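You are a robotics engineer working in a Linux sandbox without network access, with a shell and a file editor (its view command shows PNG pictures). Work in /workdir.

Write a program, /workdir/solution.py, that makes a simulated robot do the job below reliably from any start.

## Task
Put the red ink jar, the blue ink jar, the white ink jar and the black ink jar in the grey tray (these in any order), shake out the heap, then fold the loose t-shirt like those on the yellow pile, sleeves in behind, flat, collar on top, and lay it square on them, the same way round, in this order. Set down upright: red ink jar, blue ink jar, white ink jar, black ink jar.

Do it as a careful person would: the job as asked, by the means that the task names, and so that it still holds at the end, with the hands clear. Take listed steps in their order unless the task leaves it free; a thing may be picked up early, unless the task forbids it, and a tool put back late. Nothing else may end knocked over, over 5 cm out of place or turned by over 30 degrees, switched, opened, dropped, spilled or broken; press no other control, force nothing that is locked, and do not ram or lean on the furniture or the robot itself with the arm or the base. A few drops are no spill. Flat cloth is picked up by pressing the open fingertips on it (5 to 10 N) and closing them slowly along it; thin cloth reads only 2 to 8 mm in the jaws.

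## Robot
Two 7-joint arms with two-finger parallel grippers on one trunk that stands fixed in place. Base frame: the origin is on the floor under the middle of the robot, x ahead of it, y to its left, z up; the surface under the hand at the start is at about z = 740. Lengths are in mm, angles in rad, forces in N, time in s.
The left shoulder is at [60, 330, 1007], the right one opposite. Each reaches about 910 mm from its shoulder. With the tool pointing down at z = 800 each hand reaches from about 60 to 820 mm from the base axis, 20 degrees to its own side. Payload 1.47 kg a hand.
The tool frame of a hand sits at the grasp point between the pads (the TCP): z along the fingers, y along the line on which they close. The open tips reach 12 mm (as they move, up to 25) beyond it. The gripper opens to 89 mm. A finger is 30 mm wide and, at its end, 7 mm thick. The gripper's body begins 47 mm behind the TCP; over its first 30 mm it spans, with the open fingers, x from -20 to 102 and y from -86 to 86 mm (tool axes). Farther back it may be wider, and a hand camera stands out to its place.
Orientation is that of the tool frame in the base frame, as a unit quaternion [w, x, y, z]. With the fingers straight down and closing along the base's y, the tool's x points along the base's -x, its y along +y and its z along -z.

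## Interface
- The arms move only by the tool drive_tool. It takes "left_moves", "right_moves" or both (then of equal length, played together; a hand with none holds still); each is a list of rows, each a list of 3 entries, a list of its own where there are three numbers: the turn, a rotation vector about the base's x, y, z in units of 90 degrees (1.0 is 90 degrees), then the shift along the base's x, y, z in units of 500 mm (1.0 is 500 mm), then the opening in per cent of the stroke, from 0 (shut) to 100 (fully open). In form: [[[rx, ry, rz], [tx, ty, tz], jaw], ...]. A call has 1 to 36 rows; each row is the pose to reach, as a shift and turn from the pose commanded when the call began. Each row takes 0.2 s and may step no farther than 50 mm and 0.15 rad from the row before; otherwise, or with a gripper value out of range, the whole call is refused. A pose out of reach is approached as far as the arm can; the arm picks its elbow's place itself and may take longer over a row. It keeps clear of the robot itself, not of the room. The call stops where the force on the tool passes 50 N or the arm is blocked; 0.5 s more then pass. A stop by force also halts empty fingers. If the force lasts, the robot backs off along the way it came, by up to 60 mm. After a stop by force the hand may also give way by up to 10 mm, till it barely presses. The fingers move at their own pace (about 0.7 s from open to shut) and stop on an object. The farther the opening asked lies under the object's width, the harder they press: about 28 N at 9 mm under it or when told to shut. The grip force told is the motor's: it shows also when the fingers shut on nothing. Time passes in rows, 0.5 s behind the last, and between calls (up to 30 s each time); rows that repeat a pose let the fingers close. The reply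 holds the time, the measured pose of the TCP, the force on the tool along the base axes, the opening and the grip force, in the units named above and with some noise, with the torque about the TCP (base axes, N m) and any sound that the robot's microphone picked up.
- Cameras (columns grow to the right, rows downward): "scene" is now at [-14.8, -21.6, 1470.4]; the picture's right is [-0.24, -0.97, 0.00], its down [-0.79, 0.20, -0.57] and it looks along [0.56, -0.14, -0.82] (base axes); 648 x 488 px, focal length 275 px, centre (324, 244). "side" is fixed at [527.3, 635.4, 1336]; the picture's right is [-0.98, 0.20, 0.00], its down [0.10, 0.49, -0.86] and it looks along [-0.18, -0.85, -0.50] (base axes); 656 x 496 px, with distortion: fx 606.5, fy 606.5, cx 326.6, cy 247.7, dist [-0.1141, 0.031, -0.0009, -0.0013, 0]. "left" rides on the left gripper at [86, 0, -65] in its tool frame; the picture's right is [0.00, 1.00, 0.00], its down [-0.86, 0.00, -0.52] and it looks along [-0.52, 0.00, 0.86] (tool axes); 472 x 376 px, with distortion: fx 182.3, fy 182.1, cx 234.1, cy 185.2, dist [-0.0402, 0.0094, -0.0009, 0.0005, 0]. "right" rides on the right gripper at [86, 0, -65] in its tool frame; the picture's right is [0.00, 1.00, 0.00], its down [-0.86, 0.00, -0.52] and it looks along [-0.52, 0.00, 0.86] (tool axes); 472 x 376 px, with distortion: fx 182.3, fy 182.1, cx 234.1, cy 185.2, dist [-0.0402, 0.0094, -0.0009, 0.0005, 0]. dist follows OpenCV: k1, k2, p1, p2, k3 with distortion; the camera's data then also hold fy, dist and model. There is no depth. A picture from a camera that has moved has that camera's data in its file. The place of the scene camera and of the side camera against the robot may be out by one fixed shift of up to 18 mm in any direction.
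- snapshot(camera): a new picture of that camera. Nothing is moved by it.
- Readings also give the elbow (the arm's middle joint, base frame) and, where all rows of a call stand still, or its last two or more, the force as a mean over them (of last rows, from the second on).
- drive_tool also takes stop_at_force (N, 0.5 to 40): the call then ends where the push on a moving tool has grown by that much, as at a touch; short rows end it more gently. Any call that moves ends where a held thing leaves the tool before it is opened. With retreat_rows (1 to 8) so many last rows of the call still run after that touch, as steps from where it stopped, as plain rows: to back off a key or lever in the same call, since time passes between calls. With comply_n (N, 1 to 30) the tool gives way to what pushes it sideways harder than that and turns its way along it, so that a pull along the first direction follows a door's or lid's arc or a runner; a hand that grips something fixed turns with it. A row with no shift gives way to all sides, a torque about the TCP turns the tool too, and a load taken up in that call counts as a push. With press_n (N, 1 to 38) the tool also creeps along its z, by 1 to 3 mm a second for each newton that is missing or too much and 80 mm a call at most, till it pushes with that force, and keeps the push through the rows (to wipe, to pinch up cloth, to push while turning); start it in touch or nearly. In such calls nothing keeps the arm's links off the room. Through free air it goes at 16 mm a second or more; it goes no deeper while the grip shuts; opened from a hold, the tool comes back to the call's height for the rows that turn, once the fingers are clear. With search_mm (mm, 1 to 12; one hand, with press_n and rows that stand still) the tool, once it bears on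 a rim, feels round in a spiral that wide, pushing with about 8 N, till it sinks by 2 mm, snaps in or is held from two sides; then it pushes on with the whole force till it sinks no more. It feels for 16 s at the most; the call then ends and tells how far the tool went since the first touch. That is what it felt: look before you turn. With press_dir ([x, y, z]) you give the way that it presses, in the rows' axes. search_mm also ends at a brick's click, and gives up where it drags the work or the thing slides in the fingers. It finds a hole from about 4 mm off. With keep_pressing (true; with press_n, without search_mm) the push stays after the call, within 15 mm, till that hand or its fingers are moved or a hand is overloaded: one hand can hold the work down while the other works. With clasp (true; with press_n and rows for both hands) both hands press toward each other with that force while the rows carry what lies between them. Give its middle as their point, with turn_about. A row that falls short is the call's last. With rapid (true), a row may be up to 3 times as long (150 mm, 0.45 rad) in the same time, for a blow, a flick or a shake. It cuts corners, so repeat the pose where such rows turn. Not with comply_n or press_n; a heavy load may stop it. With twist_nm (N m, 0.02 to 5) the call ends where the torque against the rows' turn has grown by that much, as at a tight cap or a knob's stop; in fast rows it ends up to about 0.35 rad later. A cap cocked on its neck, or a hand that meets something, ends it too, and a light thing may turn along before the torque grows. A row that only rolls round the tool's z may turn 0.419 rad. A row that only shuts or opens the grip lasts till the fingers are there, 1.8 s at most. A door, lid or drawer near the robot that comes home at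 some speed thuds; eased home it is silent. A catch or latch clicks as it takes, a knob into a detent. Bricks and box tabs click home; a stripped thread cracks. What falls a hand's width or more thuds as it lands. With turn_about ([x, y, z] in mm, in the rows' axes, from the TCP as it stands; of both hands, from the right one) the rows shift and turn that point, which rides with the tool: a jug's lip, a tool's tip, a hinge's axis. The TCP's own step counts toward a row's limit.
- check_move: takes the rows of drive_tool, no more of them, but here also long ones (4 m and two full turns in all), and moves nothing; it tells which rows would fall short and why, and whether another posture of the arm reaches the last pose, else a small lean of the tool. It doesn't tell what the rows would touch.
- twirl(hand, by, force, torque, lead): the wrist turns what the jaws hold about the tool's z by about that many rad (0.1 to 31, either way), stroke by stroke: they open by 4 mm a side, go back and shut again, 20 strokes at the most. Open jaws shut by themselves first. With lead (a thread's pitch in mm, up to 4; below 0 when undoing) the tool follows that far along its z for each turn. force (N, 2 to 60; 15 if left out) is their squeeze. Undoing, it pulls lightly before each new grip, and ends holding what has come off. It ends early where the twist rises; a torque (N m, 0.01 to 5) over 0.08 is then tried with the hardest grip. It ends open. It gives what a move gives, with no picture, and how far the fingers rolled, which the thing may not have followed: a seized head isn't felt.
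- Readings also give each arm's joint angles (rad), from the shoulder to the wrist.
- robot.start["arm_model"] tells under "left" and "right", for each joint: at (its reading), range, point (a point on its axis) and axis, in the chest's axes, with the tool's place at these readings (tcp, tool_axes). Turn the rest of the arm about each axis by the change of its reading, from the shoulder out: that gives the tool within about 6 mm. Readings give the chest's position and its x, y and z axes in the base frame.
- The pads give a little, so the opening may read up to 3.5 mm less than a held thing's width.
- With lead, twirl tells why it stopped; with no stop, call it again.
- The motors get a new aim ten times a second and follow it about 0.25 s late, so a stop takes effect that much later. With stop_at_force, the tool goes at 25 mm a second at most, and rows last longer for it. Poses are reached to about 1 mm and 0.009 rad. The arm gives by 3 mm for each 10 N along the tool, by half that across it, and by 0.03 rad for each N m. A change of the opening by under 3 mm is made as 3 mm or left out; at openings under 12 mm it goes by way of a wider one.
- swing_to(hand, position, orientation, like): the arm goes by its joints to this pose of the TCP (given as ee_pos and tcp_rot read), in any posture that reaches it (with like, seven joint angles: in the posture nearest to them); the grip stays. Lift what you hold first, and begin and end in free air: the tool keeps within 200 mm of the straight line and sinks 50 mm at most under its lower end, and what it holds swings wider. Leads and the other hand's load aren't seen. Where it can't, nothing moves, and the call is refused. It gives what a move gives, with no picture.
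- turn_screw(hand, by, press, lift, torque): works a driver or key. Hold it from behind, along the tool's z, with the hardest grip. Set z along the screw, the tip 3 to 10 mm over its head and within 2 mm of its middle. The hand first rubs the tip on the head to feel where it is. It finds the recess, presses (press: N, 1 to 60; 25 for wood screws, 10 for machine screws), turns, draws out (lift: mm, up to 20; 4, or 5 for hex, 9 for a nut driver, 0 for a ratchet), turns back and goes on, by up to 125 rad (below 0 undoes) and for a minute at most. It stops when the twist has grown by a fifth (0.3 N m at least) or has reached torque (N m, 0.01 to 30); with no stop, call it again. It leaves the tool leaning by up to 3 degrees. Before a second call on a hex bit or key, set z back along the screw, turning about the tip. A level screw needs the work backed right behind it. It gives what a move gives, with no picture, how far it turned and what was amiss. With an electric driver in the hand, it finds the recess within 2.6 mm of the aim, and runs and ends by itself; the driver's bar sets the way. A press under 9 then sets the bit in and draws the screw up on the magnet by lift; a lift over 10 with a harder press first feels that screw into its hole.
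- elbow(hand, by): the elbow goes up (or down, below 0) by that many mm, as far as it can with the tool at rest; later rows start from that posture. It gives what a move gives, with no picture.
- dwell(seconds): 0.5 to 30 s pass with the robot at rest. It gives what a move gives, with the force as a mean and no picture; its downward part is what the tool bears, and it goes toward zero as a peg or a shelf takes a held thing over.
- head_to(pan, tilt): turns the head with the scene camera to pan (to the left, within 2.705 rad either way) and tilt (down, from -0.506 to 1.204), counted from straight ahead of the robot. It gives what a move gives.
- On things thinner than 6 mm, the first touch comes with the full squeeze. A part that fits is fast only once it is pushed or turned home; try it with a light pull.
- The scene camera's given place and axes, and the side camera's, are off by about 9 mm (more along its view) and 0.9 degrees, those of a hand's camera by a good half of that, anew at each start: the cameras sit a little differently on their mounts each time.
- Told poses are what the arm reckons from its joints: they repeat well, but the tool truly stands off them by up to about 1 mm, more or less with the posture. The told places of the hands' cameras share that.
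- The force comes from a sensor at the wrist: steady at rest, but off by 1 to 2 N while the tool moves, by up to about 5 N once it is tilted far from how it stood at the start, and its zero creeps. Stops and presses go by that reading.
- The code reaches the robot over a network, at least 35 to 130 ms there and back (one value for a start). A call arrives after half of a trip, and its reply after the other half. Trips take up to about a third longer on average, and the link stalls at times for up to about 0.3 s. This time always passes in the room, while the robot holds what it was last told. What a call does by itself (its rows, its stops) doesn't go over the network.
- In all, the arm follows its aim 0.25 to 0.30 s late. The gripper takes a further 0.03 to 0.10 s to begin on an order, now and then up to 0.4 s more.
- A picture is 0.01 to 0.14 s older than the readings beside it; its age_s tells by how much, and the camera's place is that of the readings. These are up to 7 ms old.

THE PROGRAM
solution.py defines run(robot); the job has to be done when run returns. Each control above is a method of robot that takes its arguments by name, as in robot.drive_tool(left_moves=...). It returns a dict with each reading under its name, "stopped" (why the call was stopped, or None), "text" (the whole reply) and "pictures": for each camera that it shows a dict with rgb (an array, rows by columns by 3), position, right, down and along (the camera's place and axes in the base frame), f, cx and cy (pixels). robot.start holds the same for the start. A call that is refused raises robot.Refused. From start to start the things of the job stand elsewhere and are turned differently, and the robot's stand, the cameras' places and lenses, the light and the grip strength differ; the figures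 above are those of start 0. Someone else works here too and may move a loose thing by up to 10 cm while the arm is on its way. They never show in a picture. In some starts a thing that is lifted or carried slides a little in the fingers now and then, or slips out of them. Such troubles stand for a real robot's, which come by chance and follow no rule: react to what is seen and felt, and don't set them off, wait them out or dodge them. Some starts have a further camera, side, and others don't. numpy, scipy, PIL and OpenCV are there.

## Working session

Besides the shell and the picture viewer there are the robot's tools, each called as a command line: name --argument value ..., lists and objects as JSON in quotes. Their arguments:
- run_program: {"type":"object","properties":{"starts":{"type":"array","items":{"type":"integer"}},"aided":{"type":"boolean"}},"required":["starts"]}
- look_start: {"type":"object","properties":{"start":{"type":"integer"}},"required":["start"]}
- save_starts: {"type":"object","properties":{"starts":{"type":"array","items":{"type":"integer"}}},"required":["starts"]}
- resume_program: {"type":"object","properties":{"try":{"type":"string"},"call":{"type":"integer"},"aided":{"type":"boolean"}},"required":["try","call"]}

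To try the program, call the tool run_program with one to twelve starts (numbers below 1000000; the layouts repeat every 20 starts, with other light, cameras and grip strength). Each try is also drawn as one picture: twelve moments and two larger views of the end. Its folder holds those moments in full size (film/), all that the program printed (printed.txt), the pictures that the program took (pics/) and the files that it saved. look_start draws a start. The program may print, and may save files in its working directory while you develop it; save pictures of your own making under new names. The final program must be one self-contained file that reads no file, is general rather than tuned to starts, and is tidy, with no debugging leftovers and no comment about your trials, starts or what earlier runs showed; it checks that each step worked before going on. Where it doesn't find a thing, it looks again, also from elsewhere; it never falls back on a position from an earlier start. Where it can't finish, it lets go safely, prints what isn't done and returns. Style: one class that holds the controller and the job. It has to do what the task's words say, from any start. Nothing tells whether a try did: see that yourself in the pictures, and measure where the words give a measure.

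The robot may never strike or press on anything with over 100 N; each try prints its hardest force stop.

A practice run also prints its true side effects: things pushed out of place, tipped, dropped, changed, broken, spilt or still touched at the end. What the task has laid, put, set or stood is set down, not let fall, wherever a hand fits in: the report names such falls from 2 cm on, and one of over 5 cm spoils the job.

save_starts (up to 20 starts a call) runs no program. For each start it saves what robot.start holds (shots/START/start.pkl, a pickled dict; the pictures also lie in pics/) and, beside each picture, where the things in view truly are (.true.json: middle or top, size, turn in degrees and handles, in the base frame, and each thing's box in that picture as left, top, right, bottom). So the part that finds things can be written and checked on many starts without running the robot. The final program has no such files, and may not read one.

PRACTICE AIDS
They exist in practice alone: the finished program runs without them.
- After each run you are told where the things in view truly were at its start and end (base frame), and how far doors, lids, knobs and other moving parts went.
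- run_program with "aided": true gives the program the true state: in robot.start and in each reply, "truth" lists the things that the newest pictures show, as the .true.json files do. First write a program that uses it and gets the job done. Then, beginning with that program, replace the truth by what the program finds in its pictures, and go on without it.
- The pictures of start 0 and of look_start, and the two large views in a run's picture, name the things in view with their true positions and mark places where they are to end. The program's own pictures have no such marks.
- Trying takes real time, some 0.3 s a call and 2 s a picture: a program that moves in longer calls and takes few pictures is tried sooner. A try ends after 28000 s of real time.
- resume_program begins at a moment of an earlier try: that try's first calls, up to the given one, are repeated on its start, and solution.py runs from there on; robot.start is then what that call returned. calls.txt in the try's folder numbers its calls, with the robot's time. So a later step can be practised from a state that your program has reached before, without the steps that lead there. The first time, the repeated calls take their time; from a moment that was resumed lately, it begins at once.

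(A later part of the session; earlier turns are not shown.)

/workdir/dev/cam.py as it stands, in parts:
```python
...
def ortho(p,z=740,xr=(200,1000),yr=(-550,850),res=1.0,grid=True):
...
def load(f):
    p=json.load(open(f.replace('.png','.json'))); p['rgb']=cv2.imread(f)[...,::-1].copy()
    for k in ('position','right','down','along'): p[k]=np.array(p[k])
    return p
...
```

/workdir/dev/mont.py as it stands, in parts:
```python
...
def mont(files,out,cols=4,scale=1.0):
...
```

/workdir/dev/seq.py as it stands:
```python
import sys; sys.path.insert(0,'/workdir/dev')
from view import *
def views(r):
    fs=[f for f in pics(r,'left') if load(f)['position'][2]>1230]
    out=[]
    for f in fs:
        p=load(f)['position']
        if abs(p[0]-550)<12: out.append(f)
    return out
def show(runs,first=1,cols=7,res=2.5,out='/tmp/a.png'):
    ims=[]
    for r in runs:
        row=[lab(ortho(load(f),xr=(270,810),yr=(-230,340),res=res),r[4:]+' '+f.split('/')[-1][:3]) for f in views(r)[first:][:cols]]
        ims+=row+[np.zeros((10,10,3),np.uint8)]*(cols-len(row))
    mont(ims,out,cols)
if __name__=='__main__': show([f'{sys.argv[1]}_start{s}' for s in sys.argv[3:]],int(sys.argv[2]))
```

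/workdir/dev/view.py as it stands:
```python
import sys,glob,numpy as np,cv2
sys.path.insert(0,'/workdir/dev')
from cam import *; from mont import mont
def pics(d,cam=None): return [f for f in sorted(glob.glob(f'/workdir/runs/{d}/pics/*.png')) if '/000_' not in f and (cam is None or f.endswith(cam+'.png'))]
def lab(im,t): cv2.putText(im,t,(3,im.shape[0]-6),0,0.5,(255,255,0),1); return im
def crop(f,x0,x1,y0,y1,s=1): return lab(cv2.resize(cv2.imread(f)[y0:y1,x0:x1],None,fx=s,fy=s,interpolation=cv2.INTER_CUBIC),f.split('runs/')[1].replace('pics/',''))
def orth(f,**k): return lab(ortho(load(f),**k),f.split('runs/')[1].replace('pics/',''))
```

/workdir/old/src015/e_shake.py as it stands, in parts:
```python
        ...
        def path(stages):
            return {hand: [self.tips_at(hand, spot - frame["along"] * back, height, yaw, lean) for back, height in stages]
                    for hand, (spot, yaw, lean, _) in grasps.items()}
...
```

run_program --starts '[104,106,107,109,111,113,114,119,100,101,105,108]'

```text
start 104: the program ran to its end; ended at 400 s after 246 calls; force stops 0; side effects: none; picture: runs/017_start104/film.png
truly, at the start (base frame, mm): red ink jar middle [450.0, -224.0, 774.0], turned -156.0 degrees; jar tray top [585.0, -207.0, 753.0], turned -66.0 degrees; blue ink jar middle [483.0, -297.0, 774.0], turned -116.0 degrees; white ink jar middle [385.0, -254.0, 774.0], turned -76.0 degrees; black ink jar middle [418.0, -327.0, 774.0], turned -36.0 degrees; yellow t-shirt middle [533.0, 75.0, 772.0], its own corners (two of the hem, then the upper outer ends) [[612.0, 80.0, 741.0], [540.0, 71.0, 741.0], [484.0, 173.0, 741.0], [588.0, -2.0, 741.0]], the middle of its top edge [449.0, 97.0, 745.0], 20% lying open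; jar board middle [512.0, -240.0, 744.0], turned -66.0 degrees; grey tray middle [585.0, -207.0, 761.0], turned -66.0 degrees
truly, at the end (base frame, mm): red ink jar middle [600.0, -159.0, 778.0], turned -156.0 degrees; jar tray top [585.0, -207.0, 753.0], turned -66.0 degrees; blue ink jar middle [632.0, -222.0, 778.0], turned -116.0 degrees; white ink jar middle [536.0, -190.0, 778.0], turned -76.0 degrees; black ink jar middle [567.0, -253.0, 778.0], turned -36.0 degrees; yellow t-shirt middle [488.0, 439.0, 796.0], its own corners (two of the hem, then the upper outer ends) [[569.0, 448.0, 787.0], [548.0, 403.0, 796.0], [492.0, 410.0, 797.0], [535.0, 478.0, 800.0]], the middle of its top edge [598.0, 418.0, 783.0], 28% lying open; folded yellow t-shirt middle [494.0, 436.0, 771.0], turned -100.0 degrees; jar board middle [512.0, -240.0, 744.0], turned -66.0 degrees; folded yellow t-shirt middle [504.0, 433.0, 750.0], turned -103.0 degrees; grey tray middle [585.0, -207.0, 761.0], turned -66.0 degrees

start 106: the program ran to its end; ended at 375 s after 240 calls; force stops 0; side effects: none; picture: runs/017_start106/film.png
truly, at the start (base frame, mm): red ink jar middle [443.0, -209.0, 774.0], turned 170.0 degrees; jar tray top [564.0, -271.0, 753.0], turned -100.0 degrees; blue ink jar middle [429.0, -288.0, 774.0], turned -150.0 degrees; white ink jar middle [372.0, -196.0, 774.0], turned -110.0 degrees; black ink jar middle [358.0, -275.0, 774.0], turned -70.0 degrees; yellow t-shirt middle [533.0, 75.0, 772.0], its own corners (two of the hem, then the upper outer ends) [[612.0, 79.0, 741.0], [540.0, 71.0, 741.0], [484.0, 173.0, 741.0], [588.0, -2.0, 741.0]], the middle of its top edge [449.0, 97.0, 745.0], 20% lying open; jar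 board middle [485.0, -257.0, 744.0], turned -100.0 degrees; grey tray middle [564.0, -271.0, 761.0], turned -100.0 degrees
truly, at the end (base frame, mm): red ink jar middle [604.0, -241.0, 778.0], turned 170.0 degrees; jar tray top [564.0, -271.0, 753.0], turned -100.0 degrees; blue ink jar middle [591.0, -310.0, 778.0], turned -150.0 degrees; white ink jar middle [535.0, -229.0, 778.0], turned -110.0 degrees; black ink jar middle [522.0, -298.0, 778.0], turned -70.0 degrees; yellow t-shirt middle [480.0, 426.0, 797.0], its own corners (two of the hem, then the upper outer ends) [[575.0, 459.0, 787.0], [538.0, 400.0, 792.0], [505.0, 378.0, 794.0], [443.0, 521.0, 779.0]], the middle of its top edge [590.0, 406.0, 783.0], 28% lying open; folded yellow t-shirt middle [485.0, 422.0, 771.0], turned -98.0 degrees; jar board middle [485.0, -257.0, 744.0], turned -100.0 degrees; grey tray middle [564.0, -271.0, 761.0], turned -100.0 degrees; folded yellow t-shirt middle [495.0, 419.0, 750.0], turned -101.0 degrees

start 107: the program ran to its end; ended at 379 s after 240 calls; force stops 0; side effects: none; picture: runs/017_start107/film.png
truly, at the start (base frame, mm): red ink jar middle [437.0, -247.0, 774.0], turned -178.0 degrees; jar tray top [569.0, -283.0, 753.0], turned -88.0 degrees; blue ink jar middle [440.0, -327.0, 774.0], turned -138.0 degrees; white ink jar middle [365.0, -249.0, 774.0], turned -98.0 degrees; black ink jar middle [368.0, -329.0, 774.0], turned -58.0 degrees; yellow t-shirt middle [533.0, 75.0, 772.0], its own corners (two of the hem, then the upper outer ends) [[612.0, 80.0, 741.0], [540.0, 71.0, 741.0], [484.0, 173.0, 741.0], [588.0, -2.0, 741.0]], the middle of its top edge [449.0, 97.0, 745.0], 20% lying open; jar board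 middle [489.0, -285.0, 744.0], turned -88.0 degrees; grey tray middle [569.0, -283.0, 761.0], turned -88.0 degrees
truly, at the end (base frame, mm): red ink jar middle [603.0, -244.0, 778.0], turned -178.0 degrees; jar tray top [569.0, -283.0, 753.0], turned -88.0 degrees; blue ink jar middle [604.0, -316.0, 778.0], turned -138.0 degrees; white ink jar middle [533.0, -249.0, 778.0], turned -98.0 degrees; black ink jar middle [534.0, -317.0, 778.0], turned -58.0 degrees; yellow t-shirt middle [484.0, 433.0, 795.0], its own corners (two of the hem, then the upper outer ends) [[561.0, 505.0, 784.0], [559.0, 426.0, 794.0], [505.0, 398.0, 791.0], [503.0, 487.0, 791.0]], the middle of its top edge [587.0, 473.0, 783.0], 28% lying open; folded yellow t-shirt middle [490.0, 431.0, 771.0], turned -73.0 degrees; jar board middle [489.0, -285.0, 744.0], turned -88.0 degrees; grey tray middle [569.0, -283.0, 761.0], turned -88.0 degrees; folded yellow t-shirt middle [499.0, 443.0, 750.0], turned -76.0 degrees

start 109: the program ran to its end; ended at 569 s after 355 calls; force stops 0; side effects: none; picture: runs/017_start109/film.png
truly, at the start (base frame, mm): red ink jar middle [395.0, -291.0, 774.0], turned -174.0 degrees; jar tray top [528.0, -317.0, 753.0], turned -84.0 degrees; blue ink jar middle [403.0, -371.0, 774.0], turned -134.0 degrees; white ink jar middle [323.0, -298.0, 774.0], turned -94.0 degrees; black ink jar middle [332.0, -378.0, 774.0], turned -54.0 degrees; yellow t-shirt middle [483.0, 25.0, 772.0], its own corners (two of the hem, then the upper outer ends) [[562.0, 29.0, 741.0], [490.0, 21.0, 741.0], [434.0, 123.0, 741.0], [538.0, -52.0, 741.0]], the middle of its top edge [399.0, 47.0, 745.0], 20% lying open; jar board middle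 [449.0, -326.0, 744.0], turned -84.0 degrees; grey tray middle [528.0, -317.0, 761.0], turned -84.0 degrees
truly, at the end (base frame, mm): red ink jar middle [641.0, -232.0, 776.0], turned -140.0 degrees; jar tray top [634.0, -283.0, 751.0], turned -50.0 degrees; blue ink jar middle [688.0, -292.0, 773.0], turned -143.0 degrees; white ink jar middle [588.0, -280.0, 780.0], turned -94.0 degrees; black ink jar middle [636.0, -334.0, 777.0], turned -57.0 degrees; yellow t-shirt middle [439.0, 378.0, 797.0], its own corners (two of the hem, then the upper outer ends) [[511.0, 405.0, 789.0], [510.0, 345.0, 790.0], [467.0, 324.0, 799.0], [469.0, 410.0, 790.0]], the middle of its top edge [548.0, 388.0, 783.0], 27% lying open; folded yellow t-shirt middle [442.0, 375.0, 771.0], turned -88.0 degrees; folded yellow t-shirt middle [452.0, 380.0, 750.0], turned -90.0 degrees; jar board middle [449.0, -326.0, 744.0], turned -84.0 degrees; grey tray middle [635.0, -283.0, 759.0], turned -50.0 degrees; striped hand towel middle [773.0, 462.0, 757.0], its own corners [[722.0, 362.0, 743.0], [703.0, 504.0, 741.0], [814.0, 498.0, 791.0], [842.0, 422.0, 741.0]], 36% lying open

start 111: the program ran to its end; ended at 631 s after 365 calls; force stops 0; side effects: none; picture: runs/017_start111/film.png
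truly, at the start (base frame, mm): red ink jar middle [442.0, -227.0, 774.0], turned -176.0 degrees; jar tray top [574.0, -258.0, 753.0], turned -86.0 degrees; blue ink jar middle [447.0, -306.0, 774.0], turned -136.0 degrees; white ink jar middle [370.0, -231.0, 774.0], turned -96.0 degrees; black ink jar middle [375.0, -311.0, 774.0], turned -56.0 degrees; yellow t-shirt middle [533.0, 75.0, 772.0], its own corners (two of the hem, then the upper outer ends) [[612.0, 79.0, 741.0], [540.0, 71.0, 741.0], [484.0, 173.0, 741.0], [588.0, -2.0, 741.0]], the middle of its top edge [449.0, 97.0, 745.0], 20% lying open; jar board middle [495.0, -263.0, 744.0], turned -86.0 degrees; grey tray middle [574.0, -258.0, 761.0], turned -86.0 degrees
truly, at the end (base frame, mm): red ink jar middle [608.0, -219.0, 778.0], turned -176.0 degrees; jar tray top [575.0, -258.0, 753.0], turned -86.0 degrees; blue ink jar middle [612.0, -292.0, 778.0], turned -137.0 degrees; white ink jar middle [540.0, -226.0, 778.0], turned -97.0 degrees; black ink jar middle [544.0, -296.0, 778.0], turned -57.0 degrees; yellow t-shirt middle [487.0, 443.0, 797.0], its own corners (two of the hem, then the upper outer ends) [[573.0, 485.0, 788.0], [553.0, 409.0, 783.0], [532.0, 399.0, 802.0], [518.0, 481.0, 801.0]], the middle of its top edge [589.0, 443.0, 783.0], 28% lying open; folded yellow t-shirt middle [491.0, 438.0, 771.0], turned -93.0 degrees; jar board middle [495.0, -263.0, 744.0], turned -86.0 degrees; grey tray middle [575.0, -258.0, 761.0], turned -86.0 degrees; folded yellow t-shirt middle [501.0, 439.0, 750.0], turned -95.0 degrees

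start 113: the program ran to its end; ended at 383 s after 240 calls; force stops 0; side effects: none; picture: runs/017_start113/film.png
truly, at the start (base frame, mm): red ink jar middle [435.0, -222.0, 774.0], turned 178.0 degrees; jar tray top [563.0, -268.0, 753.0], turned -92.0 degrees; blue ink jar middle [432.0, -302.0, 774.0], turned -142.0 degrees; white ink jar middle [363.0, -219.0, 774.0], turned -102.0 degrees; black ink jar middle [360.0, -299.0, 774.0], turned -62.0 degrees; yellow t-shirt middle [533.0, 75.0, 772.0], its own corners (two of the hem, then the upper outer ends) [[612.0, 80.0, 741.0], [540.0, 71.0, 741.0], [484.0, 173.0, 741.0], [588.0, -2.0, 741.0]], the middle of its top edge [449.0, 97.0, 745.0], 20% lying open; jar board middle [483.0, -264.0, 744.0], turned -92.0 degrees; grey tray middle [563.0, -268.0, 761.0], turned -92.0 degrees; folded yellow t-shirt middle [499.0, 409.0, 771.0], turned -98.0 degrees; folded yellow t-shirt middle [509.0, 405.0, 750.0], turned -100.0 degrees
truly, at the end (base frame, mm): red ink jar middle [599.0, -240.0, 778.0], turned 177.0 degrees; jar tray top [563.0, -268.0, 753.0], turned -92.0 degrees; blue ink jar middle [596.0, -309.0, 778.0], turned -142.0 degrees; white ink jar middle [530.0, -236.0, 778.0], turned -103.0 degrees; black ink jar middle [528.0, -308.0, 778.0], turned -63.0 degrees; yellow t-shirt middle [483.0, 411.0, 797.0], its own corners (two of the hem, then the upper outer ends) [[584.0, 430.0, 791.0], [549.0, 390.0, 791.0], [505.0, 397.0, 798.0], [445.0, 476.0, 790.0]], the middle of its top edge [595.0, 391.0, 783.0], 26% lying open; folded yellow t-shirt middle [499.0, 409.0, 771.0], turned -98.0 degrees; jar board middle [483.0, -264.0, 744.0], turned -92.0 degrees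; folded yellow t-shirt middle [509.0, 405.0, 750.0], turned -100.0 degrees; grey tray middle [563.0, -268.0, 761.0], turned -92.0 degrees

start 114: the program ran to its end; ended at 390 s after 246 calls; force stops 0; side effects: none; picture: runs/017_start114/film.png
truly, at the start (base frame, mm): red ink jar middle [446.0, -252.0, 774.0], turned -178.0 degrees; jar tray top [578.0, -288.0, 753.0], turned -88.0 degrees; blue ink jar middle [449.0, -332.0, 774.0], turned -138.0 degrees; white ink jar middle [374.0, -254.0, 774.0], turned -98.0 degrees; black ink jar middle [377.0, -334.0, 774.0], turned -58.0 degrees; yellow t-shirt middle [533.0, 75.0, 772.0], its own corners (two of the hem, then the upper outer ends) [[612.0, 79.0, 741.0], [540.0, 71.0, 741.0], [484.0, 173.0, 741.0], [588.0, -2.0, 741.0]], the middle of its top edge [449.0, 97.0, 745.0], 20% lying open; jar board middle [498.0, -290.0, 744.0], turned -88.0 degrees; grey tray middle [578.0, -288.0, 761.0], turned -88.0 degrees
truly, at the end (base frame, mm): red ink jar middle [613.0, -248.0, 778.0], turned -178.0 degrees; jar tray top [578.0, -288.0, 753.0], turned -88.0 degrees; blue ink jar middle [614.0, -319.0, 778.0], turned -138.0 degrees; white ink jar middle [542.0, -254.0, 778.0], turned -98.0 degrees; black ink jar middle [545.0, -323.0, 778.0], turned -58.0 degrees; yellow t-shirt middle [490.0, 410.0, 795.0], its own corners (two of the hem, then the upper outer ends) [[564.0, 466.0, 802.0], [577.0, 391.0, 795.0], [514.0, 375.0, 796.0], [436.0, 475.0, 791.0]], the middle of its top edge [597.0, 439.0, 783.0], 28% lying open; folded yellow t-shirt middle [496.0, 413.0, 771.0], turned -79.0 degrees; jar board middle [498.0, -290.0, 744.0], turned -88.0 degrees; folded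 yellow t-shirt middle [507.0, 425.0, 750.0], turned -81.0 degrees; grey tray middle [578.0, -288.0, 761.0], turned -88.0 degrees

start 119: the program ran to its end; ended at 402 s after 246 calls; force stops 0; side effects: none; picture: runs/017_start119/film.png
truly, at the start (base frame, mm): red ink jar middle [449.0, -207.0, 774.0], turned -174.0 degrees; jar tray top [582.0, -233.0, 753.0], turned -84.0 degrees; blue ink jar middle [457.0, -286.0, 774.0], turned -134.0 degrees; white ink jar middle [377.0, -214.0, 774.0], turned -94.0 degrees; black ink jar middle [386.0, -294.0, 774.0], turned -54.0 degrees; yellow t-shirt middle [533.0, 75.0, 772.0], its own corners (two of the hem, then the upper outer ends) [[612.0, 80.0, 741.0], [540.0, 71.0, 741.0], [484.0, 173.0, 741.0], [588.0, -2.0, 741.0]], the middle of its top edge [449.0, 97.0, 745.0], 20% lying open; jar board middle [503.0, -241.0, 744.0], turned -84.0 degrees; grey tray middle [582.0, -233.0, 761.0], turned -84.0 degrees
truly, at the end (base frame, mm): red ink jar middle [614.0, -194.0, 778.0], turned -174.0 degrees; jar tray top [582.0, -233.0, 753.0], turned -84.0 degrees; blue ink jar middle [623.0, -264.0, 778.0], turned -134.0 degrees; white ink jar middle [545.0, -202.0, 778.0], turned -94.0 degrees; black ink jar middle [551.0, -270.0, 778.0], turned -54.0 degrees; yellow t-shirt middle [483.0, 414.0, 799.0], its own corners (two of the hem, then the upper outer ends) [[576.0, 428.0, 790.0], [562.0, 391.0, 798.0], [485.0, 353.0, 801.0], [458.0, 468.0, 790.0]], the middle of its top edge [582.0, 405.0, 784.0], 24% lying open; folded yellow t-shirt middle [494.0, 410.0, 771.0], turned -95.0 degrees; jar board middle [503.0, -241.0, 744.0], turned -84.0 degrees; folded yellow t-shirt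 middle [504.0, 408.0, 750.0], turned -98.0 degrees; grey tray middle [582.0, -233.0, 761.0], turned -84.0 degrees

start 100: the program ran to its end; ended at 354 s after 226 calls; force stops 0; side effects: none; picture: runs/017_start100/film.png
truly, at the start (base frame, mm): red ink jar middle [425.0, -236.0, 774.0], turned -179.0 degrees; jar tray top [556.0, -274.0, 753.0], turned -89.0 degrees; blue ink jar middle [426.0, -316.0, 774.0], turned -139.0 degrees; white ink jar middle [353.0, -237.0, 774.0], turned -99.0 degrees; black ink jar middle [354.0, -317.0, 774.0], turned -59.0 degrees; yellow t-shirt middle [539.0, 93.0, 772.0], its own corners (two of the hem, then the upper outer ends) [[460.0, 89.0, 741.0], [532.0, 97.0, 741.0], [588.0, -5.0, 741.0], [484.0, 170.0, 741.0]], the middle of its top edge [623.0, 71.0, 745.0], 21% lying open; jar board middle [476.0, -275.0, 744.0], turned -89.0 degrees; grey tray middle [556.0, -274.0, 761.0], turned -89.0 degrees
truly, at the end (base frame, mm): red ink jar middle [591.0, -237.0, 778.0], turned -179.0 degrees; jar tray top [556.0, -274.0, 753.0], turned -89.0 degrees; blue ink jar middle [592.0, -306.0, 778.0], turned -139.0 degrees; white ink jar middle [522.0, -239.0, 778.0], turned -99.0 degrees; black ink jar middle [521.0, -308.0, 778.0], turned -59.0 degrees; yellow t-shirt middle [502.0, 426.0, 795.0], its own corners (two of the hem, then the upper outer ends) [[576.0, 467.0, 796.0], [578.0, 419.0, 798.0], [516.0, 404.0, 790.0], [519.0, 487.0, 790.0]], the middle of its top edge [611.0, 451.0, 783.0], 27% lying open; folded yellow t-shirt middle [509.0, 425.0, 771.0], turned -74.0 degrees; jar board middle [476.0, -275.0, 744.0], turned -89.0 degrees; grey tray middle [556.0, -274.0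, 761.0], turned -89.0 degrees; folded yellow t-shirt middle [518.0, 437.0, 750.0], turned -77.0 degrees

start 101: the program ran to its end; ended at 358 s after 232 calls; force stops 0; side effects: none; picture: runs/017_start101/film.png
truly, at the start (base frame, mm): red ink jar middle [438.0, -223.0, 774.0], turned 175.0 degrees; jar tray top [564.0, -274.0, 753.0], turned -95.0 degrees; blue ink jar middle [431.0, -303.0, 774.0], turned -145.0 degrees; white ink jar middle [366.0, -217.0, 774.0], turned -105.0 degrees; black ink jar middle [359.0, -297.0, 774.0], turned -65.0 degrees; yellow t-shirt middle [539.0, 93.0, 772.0], its own corners (two of the hem, then the upper outer ends) [[460.0, 89.0, 741.0], [532.0, 97.0, 741.0], [588.0, -5.0, 741.0], [484.0, 170.0, 741.0]], the middle of its top edge [623.0, 71.0, 745.0], 21% lying open; jar board middle [484.0, -267.0, 744.0], turned -95.0 degrees; grey tray middle [564.0, -274.0, 761.0], turned -95.0 degrees
truly, at the end (base frame, mm): red ink jar middle [603.0, -246.0, 778.0], turned 175.0 degrees; jar tray top [564.0, -274.0, 753.0], turned -95.0 degrees; blue ink jar middle [597.0, -316.0, 778.0], turned -145.0 degrees; white ink jar middle [534.0, -240.0, 778.0], turned -105.0 degrees; black ink jar middle [527.0, -309.0, 778.0], turned -65.0 degrees; yellow t-shirt middle [509.0, 418.0, 797.0], its own corners (two of the hem, then the upper outer ends) [[562.0, 469.0, 793.0], [572.0, 427.0, 788.0], [534.0, 401.0, 789.0], [513.0, 484.0, 793.0]], the middle of its top edge [600.0, 473.0, 783.0], 28% lying open; folded yellow t-shirt middle [518.0, 420.0, 771.0], turned -59.0 degrees; jar board middle [484.0, -267.0, 744.0], turned -95.0 degrees; grey tray middle [564.0, -274.0, 761.0],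 turned -95.0 degrees; folded yellow t-shirt middle [523.0, 425.0, 750.0], turned -62.0 degrees

start 105: the program ran to its end; ended at 358 s after 232 calls; force stops 0; side effects: none; picture: runs/017_start105/film.png
truly, at the start (base frame, mm): red ink jar middle [446.0, -219.0, 774.0], turned 177.0 degrees; jar tray top [573.0, -266.0, 753.0], turned -93.0 degrees; blue ink jar middle [441.0, -299.0, 774.0], turned -143.0 degrees; white ink jar middle [374.0, -215.0, 774.0], turned -103.0 degrees; black ink jar middle [369.0, -294.0, 774.0], turned -63.0 degrees; yellow t-shirt middle [539.0, 93.0, 772.0], its own corners (two of the hem, then the upper outer ends) [[460.0, 89.0, 741.0], [532.0, 97.0, 741.0], [588.0, -5.0, 741.0], [484.0, 170.0, 741.0]], the middle of its top edge [623.0, 71.0, 745.0], 21% lying open; jar board middle [493.0, -262.0, 744.0], turned -93.0 degrees; grey tray middle [573.0, -266.0, 761.0], turned -93.0 degrees; folded yellow t-shirt middle [503.0, 422.0, 771.0], turned -95.0 degrees; folded yellow t-shirt middle [513.0, 421.0, 750.0], turned -97.0 degrees
truly, at the end (base frame, mm): red ink jar middle [608.0, -238.0, 778.0], turned 176.0 degrees; jar tray top [573.0, -266.0, 753.0], turned -93.0 degrees; blue ink jar middle [604.0, -311.0, 778.0], turned -143.0 degrees; white ink jar middle [540.0, -235.0, 778.0], turned -103.0 degrees; black ink jar middle [534.0, -306.0, 778.0], turned -64.0 degrees; yellow t-shirt middle [498.0, 426.0, 796.0], its own corners (two of the hem, then the upper outer ends) [[582.0, 456.0, 788.0], [556.0, 395.0, 794.0], [503.0, 362.0, 792.0], [542.0, 481.0, 791.0]], the middle of its top edge [615.0, 418.0, 783.0], 28% lying open; folded yellow t-shirt middle [503.0, 422.0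, 771.0], turned -95.0 degrees; jar board middle [493.0, -262.0, 744.0], turned -93.0 degrees; grey tray middle [573.0, -266.0, 761.0], turned -93.0 degrees; folded yellow t-shirt middle [513.0, 421.0, 750.0], turned -97.0 degrees

start 108: the program ran to its end; ended at 372 s after 226 calls; force stops 0; side effects: none; picture: runs/017_start108/film.png
truly, at the start (base frame, mm): red ink jar middle [437.0, -246.0, 774.0], turned -174.0 degrees; jar tray top [570.0, -272.0, 753.0], turned -84.0 degrees; blue ink jar middle [445.0, -326.0, 774.0], turned -134.0 degrees; white ink jar middle [365.0, -254.0, 774.0], turned -94.0 degrees; black ink jar middle [374.0, -333.0, 774.0], turned -54.0 degrees; yellow t-shirt middle [539.0, 93.0, 772.0], its own corners (two of the hem, then the upper outer ends) [[460.0, 89.0, 741.0], [532.0, 97.0, 741.0], [588.0, -5.0, 741.0], [484.0, 170.0, 741.0]], the middle of its top edge [623.0, 71.0, 745.0], 21% lying open; jar board middle [491.0, -281.0, 744.0], turned -84.0 degrees; grey tray middle [570.0, -272.0, 761.0], turned -84.0 degrees
truly, at the end (base frame, mm): red ink jar middle [600.0, -232.0, 778.0], turned -174.0 degrees; jar tray top [570.0, -272.0, 753.0], turned -84.0 degrees; blue ink jar middle [607.0, -304.0, 778.0], turned -134.0 degrees; white ink jar middle [531.0, -242.0, 778.0], turned -94.0 degrees; black ink jar middle [539.0, -309.0, 778.0], turned -54.0 degrees; yellow t-shirt middle [499.0, 431.0, 797.0], its own corners (two of the hem, then the upper outer ends) [[589.0, 469.0, 791.0], [570.0, 412.0, 792.0], [512.0, 377.0, 791.0], [486.0, 499.0, 791.0]], the middle of its top edge [604.0, 417.0, 791.0], 25% lying open; folded yellow t-shirt middle [508.0, 433.0, 771.0],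 turned -88.0 degrees; jar board middle [491.0, -281.0, 744.0], turned -84.0 degrees; grey tray middle [570.0, -272.0, 761.0], turned -84.0 degrees; folded yellow t-shirt middle [518.0, 437.0, 750.0], turned -91.0 degrees
```

```bash
cd /workdir && for d in runs/017_*; do echo -n "$d: "; cat $d/printed.txt 2>/dev/null | head -3; echo; done; python - <<'E'
import sys; sys.path.insert(0,'dev')
from seq import *
r='017_start109'
ims=[]
for f in pics(r,'right'):
    p=load(f)
    if p['position'][2]>1080: ims.append(lab(ortho(p,z=775,xr=(280,800),yr=(-480,-100),res=1.9,grid=False),f.split('/')[-1][:3]))
mont(ims,'/tmp/a.png',9)
E
```

```text
runs/017_start100: 
runs/017_start101: 
runs/017_start104: 
runs/017_start105: 
runs/017_start106: 
runs/017_start107: 
runs/017_start108: 
runs/017_start109: 
runs/017_start111: 
runs/017_start113: 
runs/017_start114: 
runs/017_start119: 
```

View /workdir/runs/017_start109/film.png

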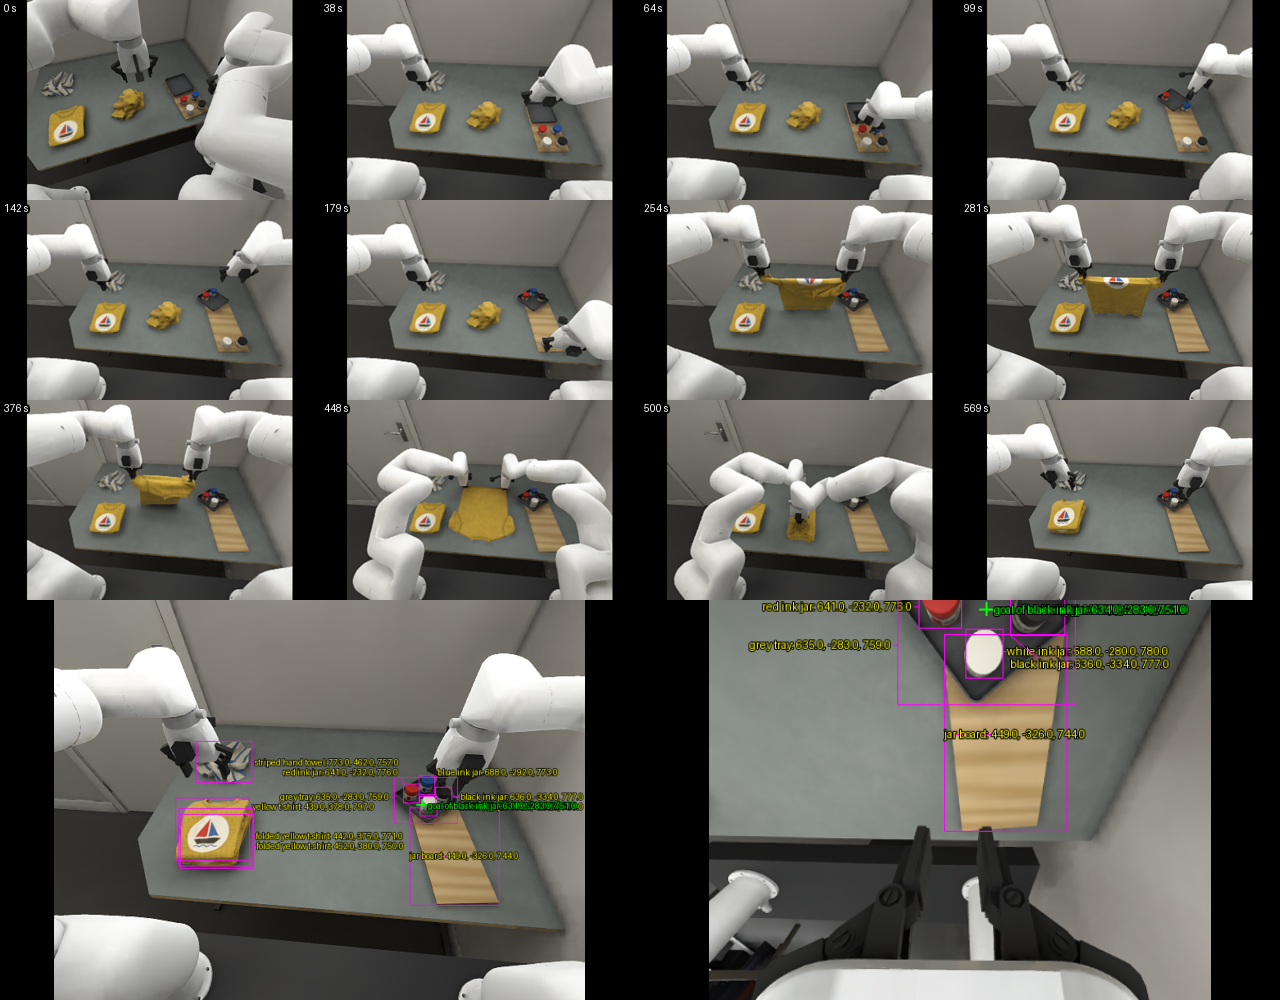

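View /tmp/a.png

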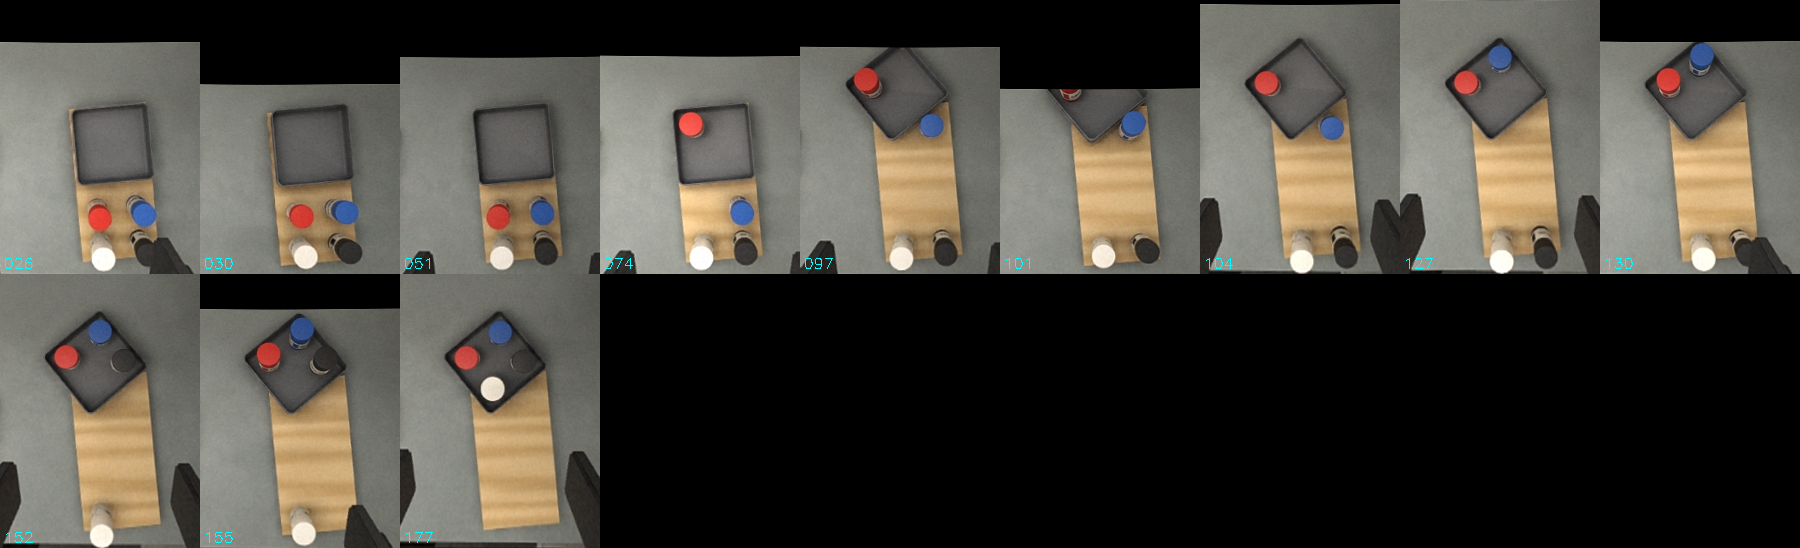

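```bash
cd /workdir && sed -n '45,125p' runs/017_start109/calls.txt | cut -c1-150 | grep -v swing_to | head -64
```

```text
45 63.2 s snapshot
46 64.4 s drive_tool
47 66.4 s drive_tool
48 67.6 s drive_tool
49 69.6 s drive_tool
50 71.2 s drive_tool
51 72.2 s drive_tool
52 73.7 s drive_tool
54 77.0 s drive_tool
55 78.0 s drive_tool
56 79.8 s drive_tool
57 80.7 s drive_tool
58 81.5 s drive_tool
60 84.7 s drive_tool
61 84.8 s snapshot
63 88.6 s drive_tool
64 88.7 s snapshot
65 89.9 s drive_tool
66 91.9 s drive_tool
67 93.6 s drive_tool
68 95.6 s drive_tool
69 96.6 s drive_tool
70 97.6 s drive_tool
71 99.1 s drive_tool
73 102.6 s drive_tool
74 103.6 s drive_tool
75 105.9 s drive_tool
76 106.7 s drive_tool
77 107.5 s drive_tool
79 110.6 s drive_tool
80 110.8 s snapshot
82 113.7 s drive_tool
83 113.7 s snapshot
85 117.0 s drive_tool
86 117.1 s snapshot
88 119.9 s drive_tool
89 120.0 s snapshot
90 121.2 s drive_tool
91 123.2 s drive_tool
92 124.4 s drive_tool
93 126.4 s drive_tool
94 128.3 s drive_tool
95 129.3 s drive_tool
96 130.2 s drive_tool
98 132.5 s drive_tool
99 133.5 s drive_tool
100 135.7 s drive_tool
101 137.2 s drive_tool
102 138.1 s drive_tool
104 142.2 s drive_tool
105 142.3 s snapshot
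107 145.0 s drive_tool
108 145.1 s snapshot
110 149.0 s drive_tool
111 149.2 s snapshot
112 151.2 s drive_tool
113 153.2 s drive_tool
114 154.9 s drive_tool
115 157.9 s drive_tool
116 159.6 s drive_tool
117 160.6 s drive_tool
118 161.6 s drive_tool
120 164.4 s drive_tool
121 165.4 s drive_tool
```

```bash
cd /workdir && python - <<'E'
import sys; sys.path.insert(0,'dev')
from seq import *
import re
ims=[]
for r in ['017_start109','016_start78','015_start49']:
    fs=[f for f in pics(r,'right')]
    row=[lab(cv2.resize(cv2.imread(f),None,fx=.5,fy=.5),r[4:]+' '+f.split('/')[-1][:3]) for f in fs[6:15]]
    ims+=row+[np.zeros((10,10,3),np.uint8)]*(9-len(row))
mont(ims,'/tmp/a.png',9)
# tray displacement in all aided runs
for f in sorted(glob.glob('runs/0*_start*/log.txt')):
    T=re.findall(r"\[(\S+) w\d+\]   tray .*\(\[(\S+), (\S+), \S+\], (\S+)\)",open(f).read())
    if T:
        A=np.array(T,float); d=np.linalg.norm(np.diff(A[:,1:3],axis=0),axis=1)
        if len(d) and d.max()>12: i=d.argmax(); print(f[5:-8],i,A[i],A[i+1])
E
```

```text
015_start49 3 [ 113.1  528.  -317.   -84. ] [ 137.2  581.  -307.   -71. ]
016_start78 6 [ 144.7  558.  -289.   -91. ] [ 169.8  610.  -305.  -103. ]
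```

View /tmp/a.png

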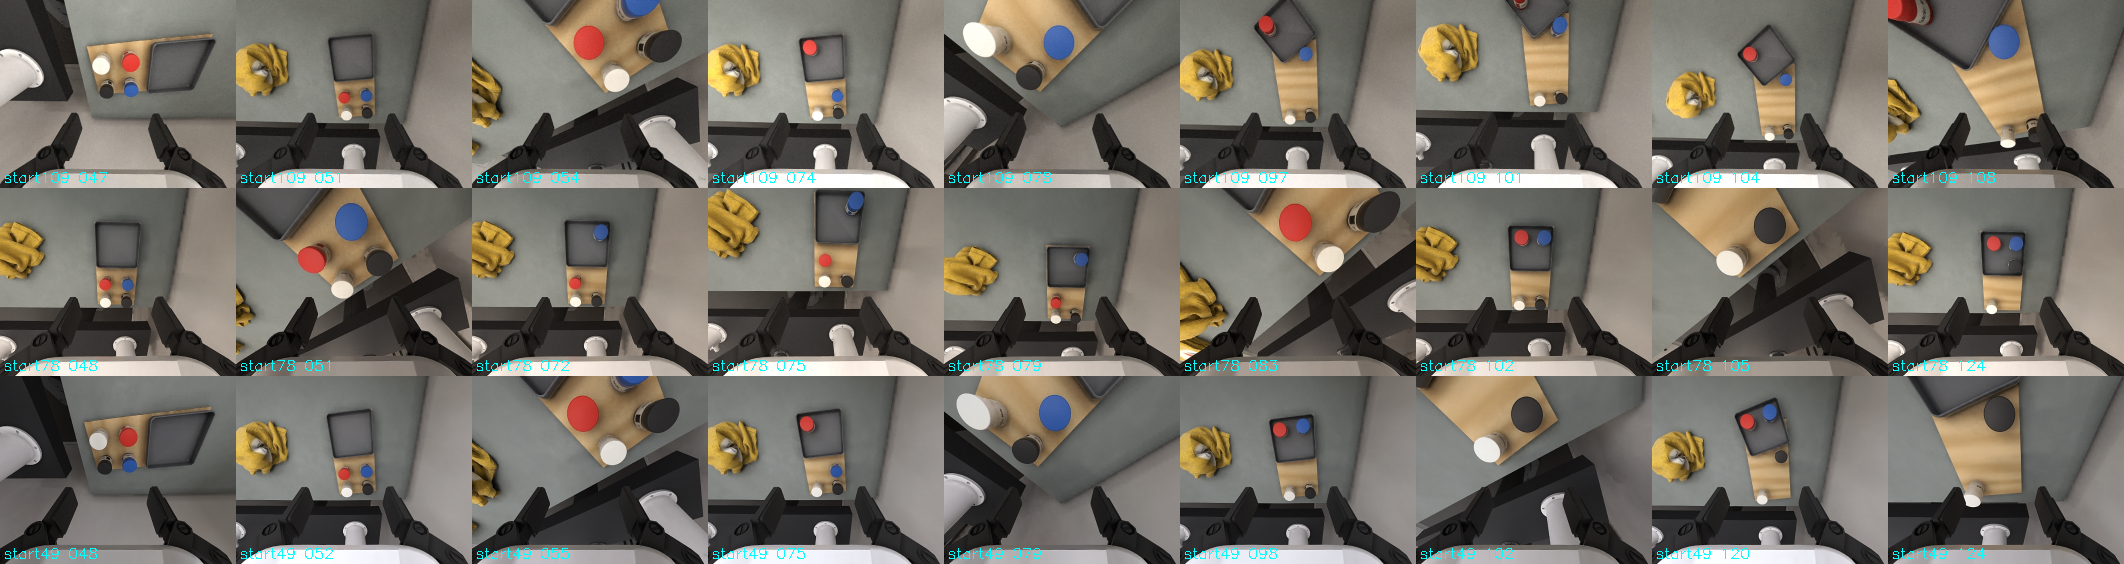

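```bash
cd /workdir && for r in 016_start78:144:172 015_start49:113:140; do IFS=: read a b c <<< $r; echo $a; awk -v b=$b -v c=$c '{t=substr($1,2)+0; if (t>=b && t<=c) print}' runs/$a/log.txt | grep -v swing | sed 's/ E\[[^]]*\]//g; s/ J\[[^]]*\]//g' | cut -c1-190; done; ls runs/*/log.txt | wc -l; grep -l "jars True" runs/*/log.txt | wc -l
```

```text
016_start78
[144.7 w264]   lids err {'red': [-0.0, -1.0], 'blue': [-0.0, -2.0], 'white': [-4.0, -1.0]}
[144.7 w264]   tray {'centre': [558.8, -294.4], 'angle': -1} ([558.0, -289.0, 761.0], -91.0)
[148.6 w271]   lids err {'white': [-1.0, -2.0]}
[150.2 w273]     take_jar<put_jars_in_tray ok | R [356, -246, 828, 135, 0, 0] F[0.0, 0.3, 0.3] o68.0 g0.1  
[152.3 w276]     take_jar<put_jars_in_tray ok | R [356, -246, 796, 135, 0, 0] F[-0.4, 0.4, 0.6] o68.0 g0.0  
[153.7 w279]     take_jar<put_jars_in_tray ok | R [356, -246, 797, 135, 0, 0] F[-0.6, 0.5, 0.9] o41.5 g23.4  
[155.9 w283]     carry_jar<put_jars_in_tray ok | R [525, -259, 811, 135, 0, 0] F[-0.2, 0.2, -0.3] o41.5 g24.1  
[157.3 w286]     carry_jar<put_jars_in_tray SHORT | R [525, -259, 806, 135, 0, 0] F[-0.3, 0.1, 0.5] o41.5 g24.1 want [524, -259, 782, 135, 0, 0] stopped in row 4 (right hand): the force on t
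[158.3 w288]     carry_jar<put_jars_in_tray ok | R [525, -259, 806, 135, 0, 0] F[-0.2, 0.3, 0.6] o58.5 g0.1  
[165.1 w299]     touch<jar_stands_at SHORT | R [524, -259, 824, 180, 0, 0] F[-0.6, 0.8, 1.3] o0.0 g18.1 want [524, -259, 791, 180, 0, 0] stopped in row 6 (right hand): the force on the tool 
[169.8 w309]   lids err {'red': [1.0, -1.0], 'blue': [0.0, -4.0], 'white': [-1.0, -2.0]}
[169.8 w310]   tray {'centre': [609.9, -310.7], 'angle': -13} ([610.0, -305.0, 761.0], -103.0)
015_start49
[113.1 w165]   lids err {'red': [1.0, 1.0], 'blue': [1.0, -1.0], 'white': [-3.0, -1.0], 'black': [1.0, -1.0]}
[113.1 w166]   tray {'centre': [528.2, -317.7], 'angle': 7} ([528.0, -317.0, 761.0], -84.0)
[116.8 w171]   lids err {'black': [1.0, -1.0]}
[118.1 w173]     take_jar<put_jars_in_tray ok | R [333, -379, 829, 150, 0, 0] F[-0.1, 0.2, 0.4] o67.7 g0.0  
[120.1 w176]     take_jar<put_jars_in_tray ok | R [333, -379, 797, 150, 0, 0] F[-0.2, 0.2, 0.4] o67.7 g0.1  
[121.8 w178]     take_jar<put_jars_in_tray ok | R [333, -379, 797, 150, 0, 0] F[-0.6, 0.0, 0.6] o41.2 g28.3  
[123.8 w182]     carry_jar<put_jars_in_tray ok | R [500, -357, 814, 150, 0, 0] F[-1.7, 0.0, 6.0] o41.2 g28.3  
[124.9 w184]     carry_jar<put_jars_in_tray SHORT | R [499, -357, 814, 150, 1, 0] F[-0.2, 0.2, 0.3] o41.2 g27.7 want [498, -357, 783, 150, 0, 0] stopped in row 2 (right hand): the force on t
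[125.9 w186]     carry_jar<put_jars_in_tray ok | R [498, -357, 813, 150, 0, 0] F[-0.2, 0.1, 0.0] o58.4 g0.2  
[132.6 w195]     touch<jar_stands_at SHORT | R [497, -357, 824, 180, 0, 0] F[0.0, 0.2, 0.8] o0.0 g19.2 want [498, -357, 791, 180, 0, 0] stopped in row 6 (right hand): the force on the tool c
[137.2 w201]   lids err {'red': [0.0, 1.0], 'blue': [1.0, -0.0], 'white': [-4.0, -1.0], 'black': [0.0, 0.0]}
[137.2 w201]   tray {'centre': [579.9, -306.4], 'angle': 19} ([581.0, -307.0, 761.0], -71.0)
112
51
```

```bash
cd /workdir && python - <<'E'
import re,glob,numpy as np,collections
H=[];odd=[]
for f in sorted(glob.glob('runs/0*_start*/log.txt')):
    L=[l for l in open(f) if 'take_jar<' in l or 'carry_jar<' in l]
    for i,l in enumerate(L):
        if 'carry_jar<' in l and 'take_jar<' in L[i-1] and i+1<len(L):
            z=lambda s:int(re.search(r'R \[-?\d+, -?\d+, (\d+)',s).group(1)); o=lambda s:float(re.search(r' o([\d.]+)',s).group(1))
            H.append(z(L[i+1])-z(L[i-1]))
            if 'SHORT' in l or o(l)<38 or o(L[i+1])<38 or not 1<=H[-1]<=7: odd.append((f[5:-8],l.split()[0],H[-1],o(l),'SHORT' in l))
print(len(H),sorted(collections.Counter(H).items())); print(odd)
print(collections.Counter(m for f in glob.glob('runs/0*_start*/log.txt') for m in re.findall(r'stopped in row \d+ \(\w+ hand\): ([a-z ]{20,45})',open(f).read())))
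E
```

```text
238 [(0, 3), (3, 20), (4, 170), (5, 23), (6, 3), (7, 3), (8, 1), (9, 1), (10, 4), (12, 1), (13, 1), (17, 2), (20, 1), (22, 1), (24, 1), (25, 2), (33, 1)]
[('011_start9', '[77.5', 20, 41.2, False), ('012_start0', '[120.4', 24, 41.8, True), ('012_start1', '[101.6', 4, 41.2, True), ('012_start10', '[65.7', 4, 41.2, True), ('012_start10', '[83.5', 0, 41.6, False), ('012_start10', '[134.3', 25, 41.6, True), ('012_start13', '[95.4', 13, 41.1, True), ('012_start13', '[139.1', 4, 41.7, True), ('012_start3', '[95.1', 17, 41.2, True), ('012_start3', '[113.9', 0, 41.6, False), ('012_start3', '[140.6', 10, 41.2, False), ('012_start4', '[116.1', 25, 41.6, True), ('012_start5', '[140.9', 4, 41.5, True), ('012_start6', '[90.1', 5, 41.3, True), ('012_start6', '[110.7', 0, 41.6, False), ('012_start6', '[161.1', 6, 41.6, True), ('012_start8', '[91.8', 10, 41.6, False), ('012_start8', '[115.3', 22, 41.6, True), ('012_start9', '[68.8', 33, 0.0, True), ('015_start49', '[98.1', 12, 41.6, False), ('015_start49', '[123.8', 17, 41.2, False), ('015_start55', '[129.5', 10, 41.1, False), ('016_start67', '[70.5', 10, 41.3, False), ('016_start67', '[97.1', 8, 41.3, False), ('016_start78', '[155.9', 9, 41.5, False)]
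Counter({'the force on the tool changed by as much as w': 1063, 'the arm was blocked ': 159, 'the force on the tool passed its limit at ': 56, 'the held thing left the tool': 7})
```

```bash
cd /workdir; ls; ls runs | tail -20; wc -l solution.py; cat dev/view.py
```

```text
__pycache__
dev
old
pics
runs
shots
solution.py
src
start0
016_start69
016_start70
016_start71
016_start74
016_start76
016_start77
016_start78
016_start79
017_start100
017_start101
017_start104
017_start105
017_start106
017_start107
017_start108
017_start109
017_start111
017_start113
017_start114
017_start119
1251 solution.py
import sys,glob,numpy as np,cv2
sys.path.insert(0,'/workdir/dev')
from cam import *; from mont import mont
def pics(d,cam=None): return [f for f in sorted(glob.glob(f'/workdir/runs/{d}/pics/*.png')) if '/000_' not in f and (cam is None or f.endswith(cam+'.png'))]
def lab(im,t): cv2.putText(im,t,(3,im.shape[0]-6),0,0.5,(255,255,0),1); return im
def crop(f,x0,x1,y0,y1,s=1): return lab(cv2.resize(cv2.imread(f)[y0:y1,x0:x1],None,fx=s,fy=s,interpolation=cv2.INTER_CUBIC),f.split('runs/')[1].replace('pics/',''))
def orth(f,**k): return lab(ortho(load(f),**k),f.split('runs/')[1].replace('pics/',''))
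```

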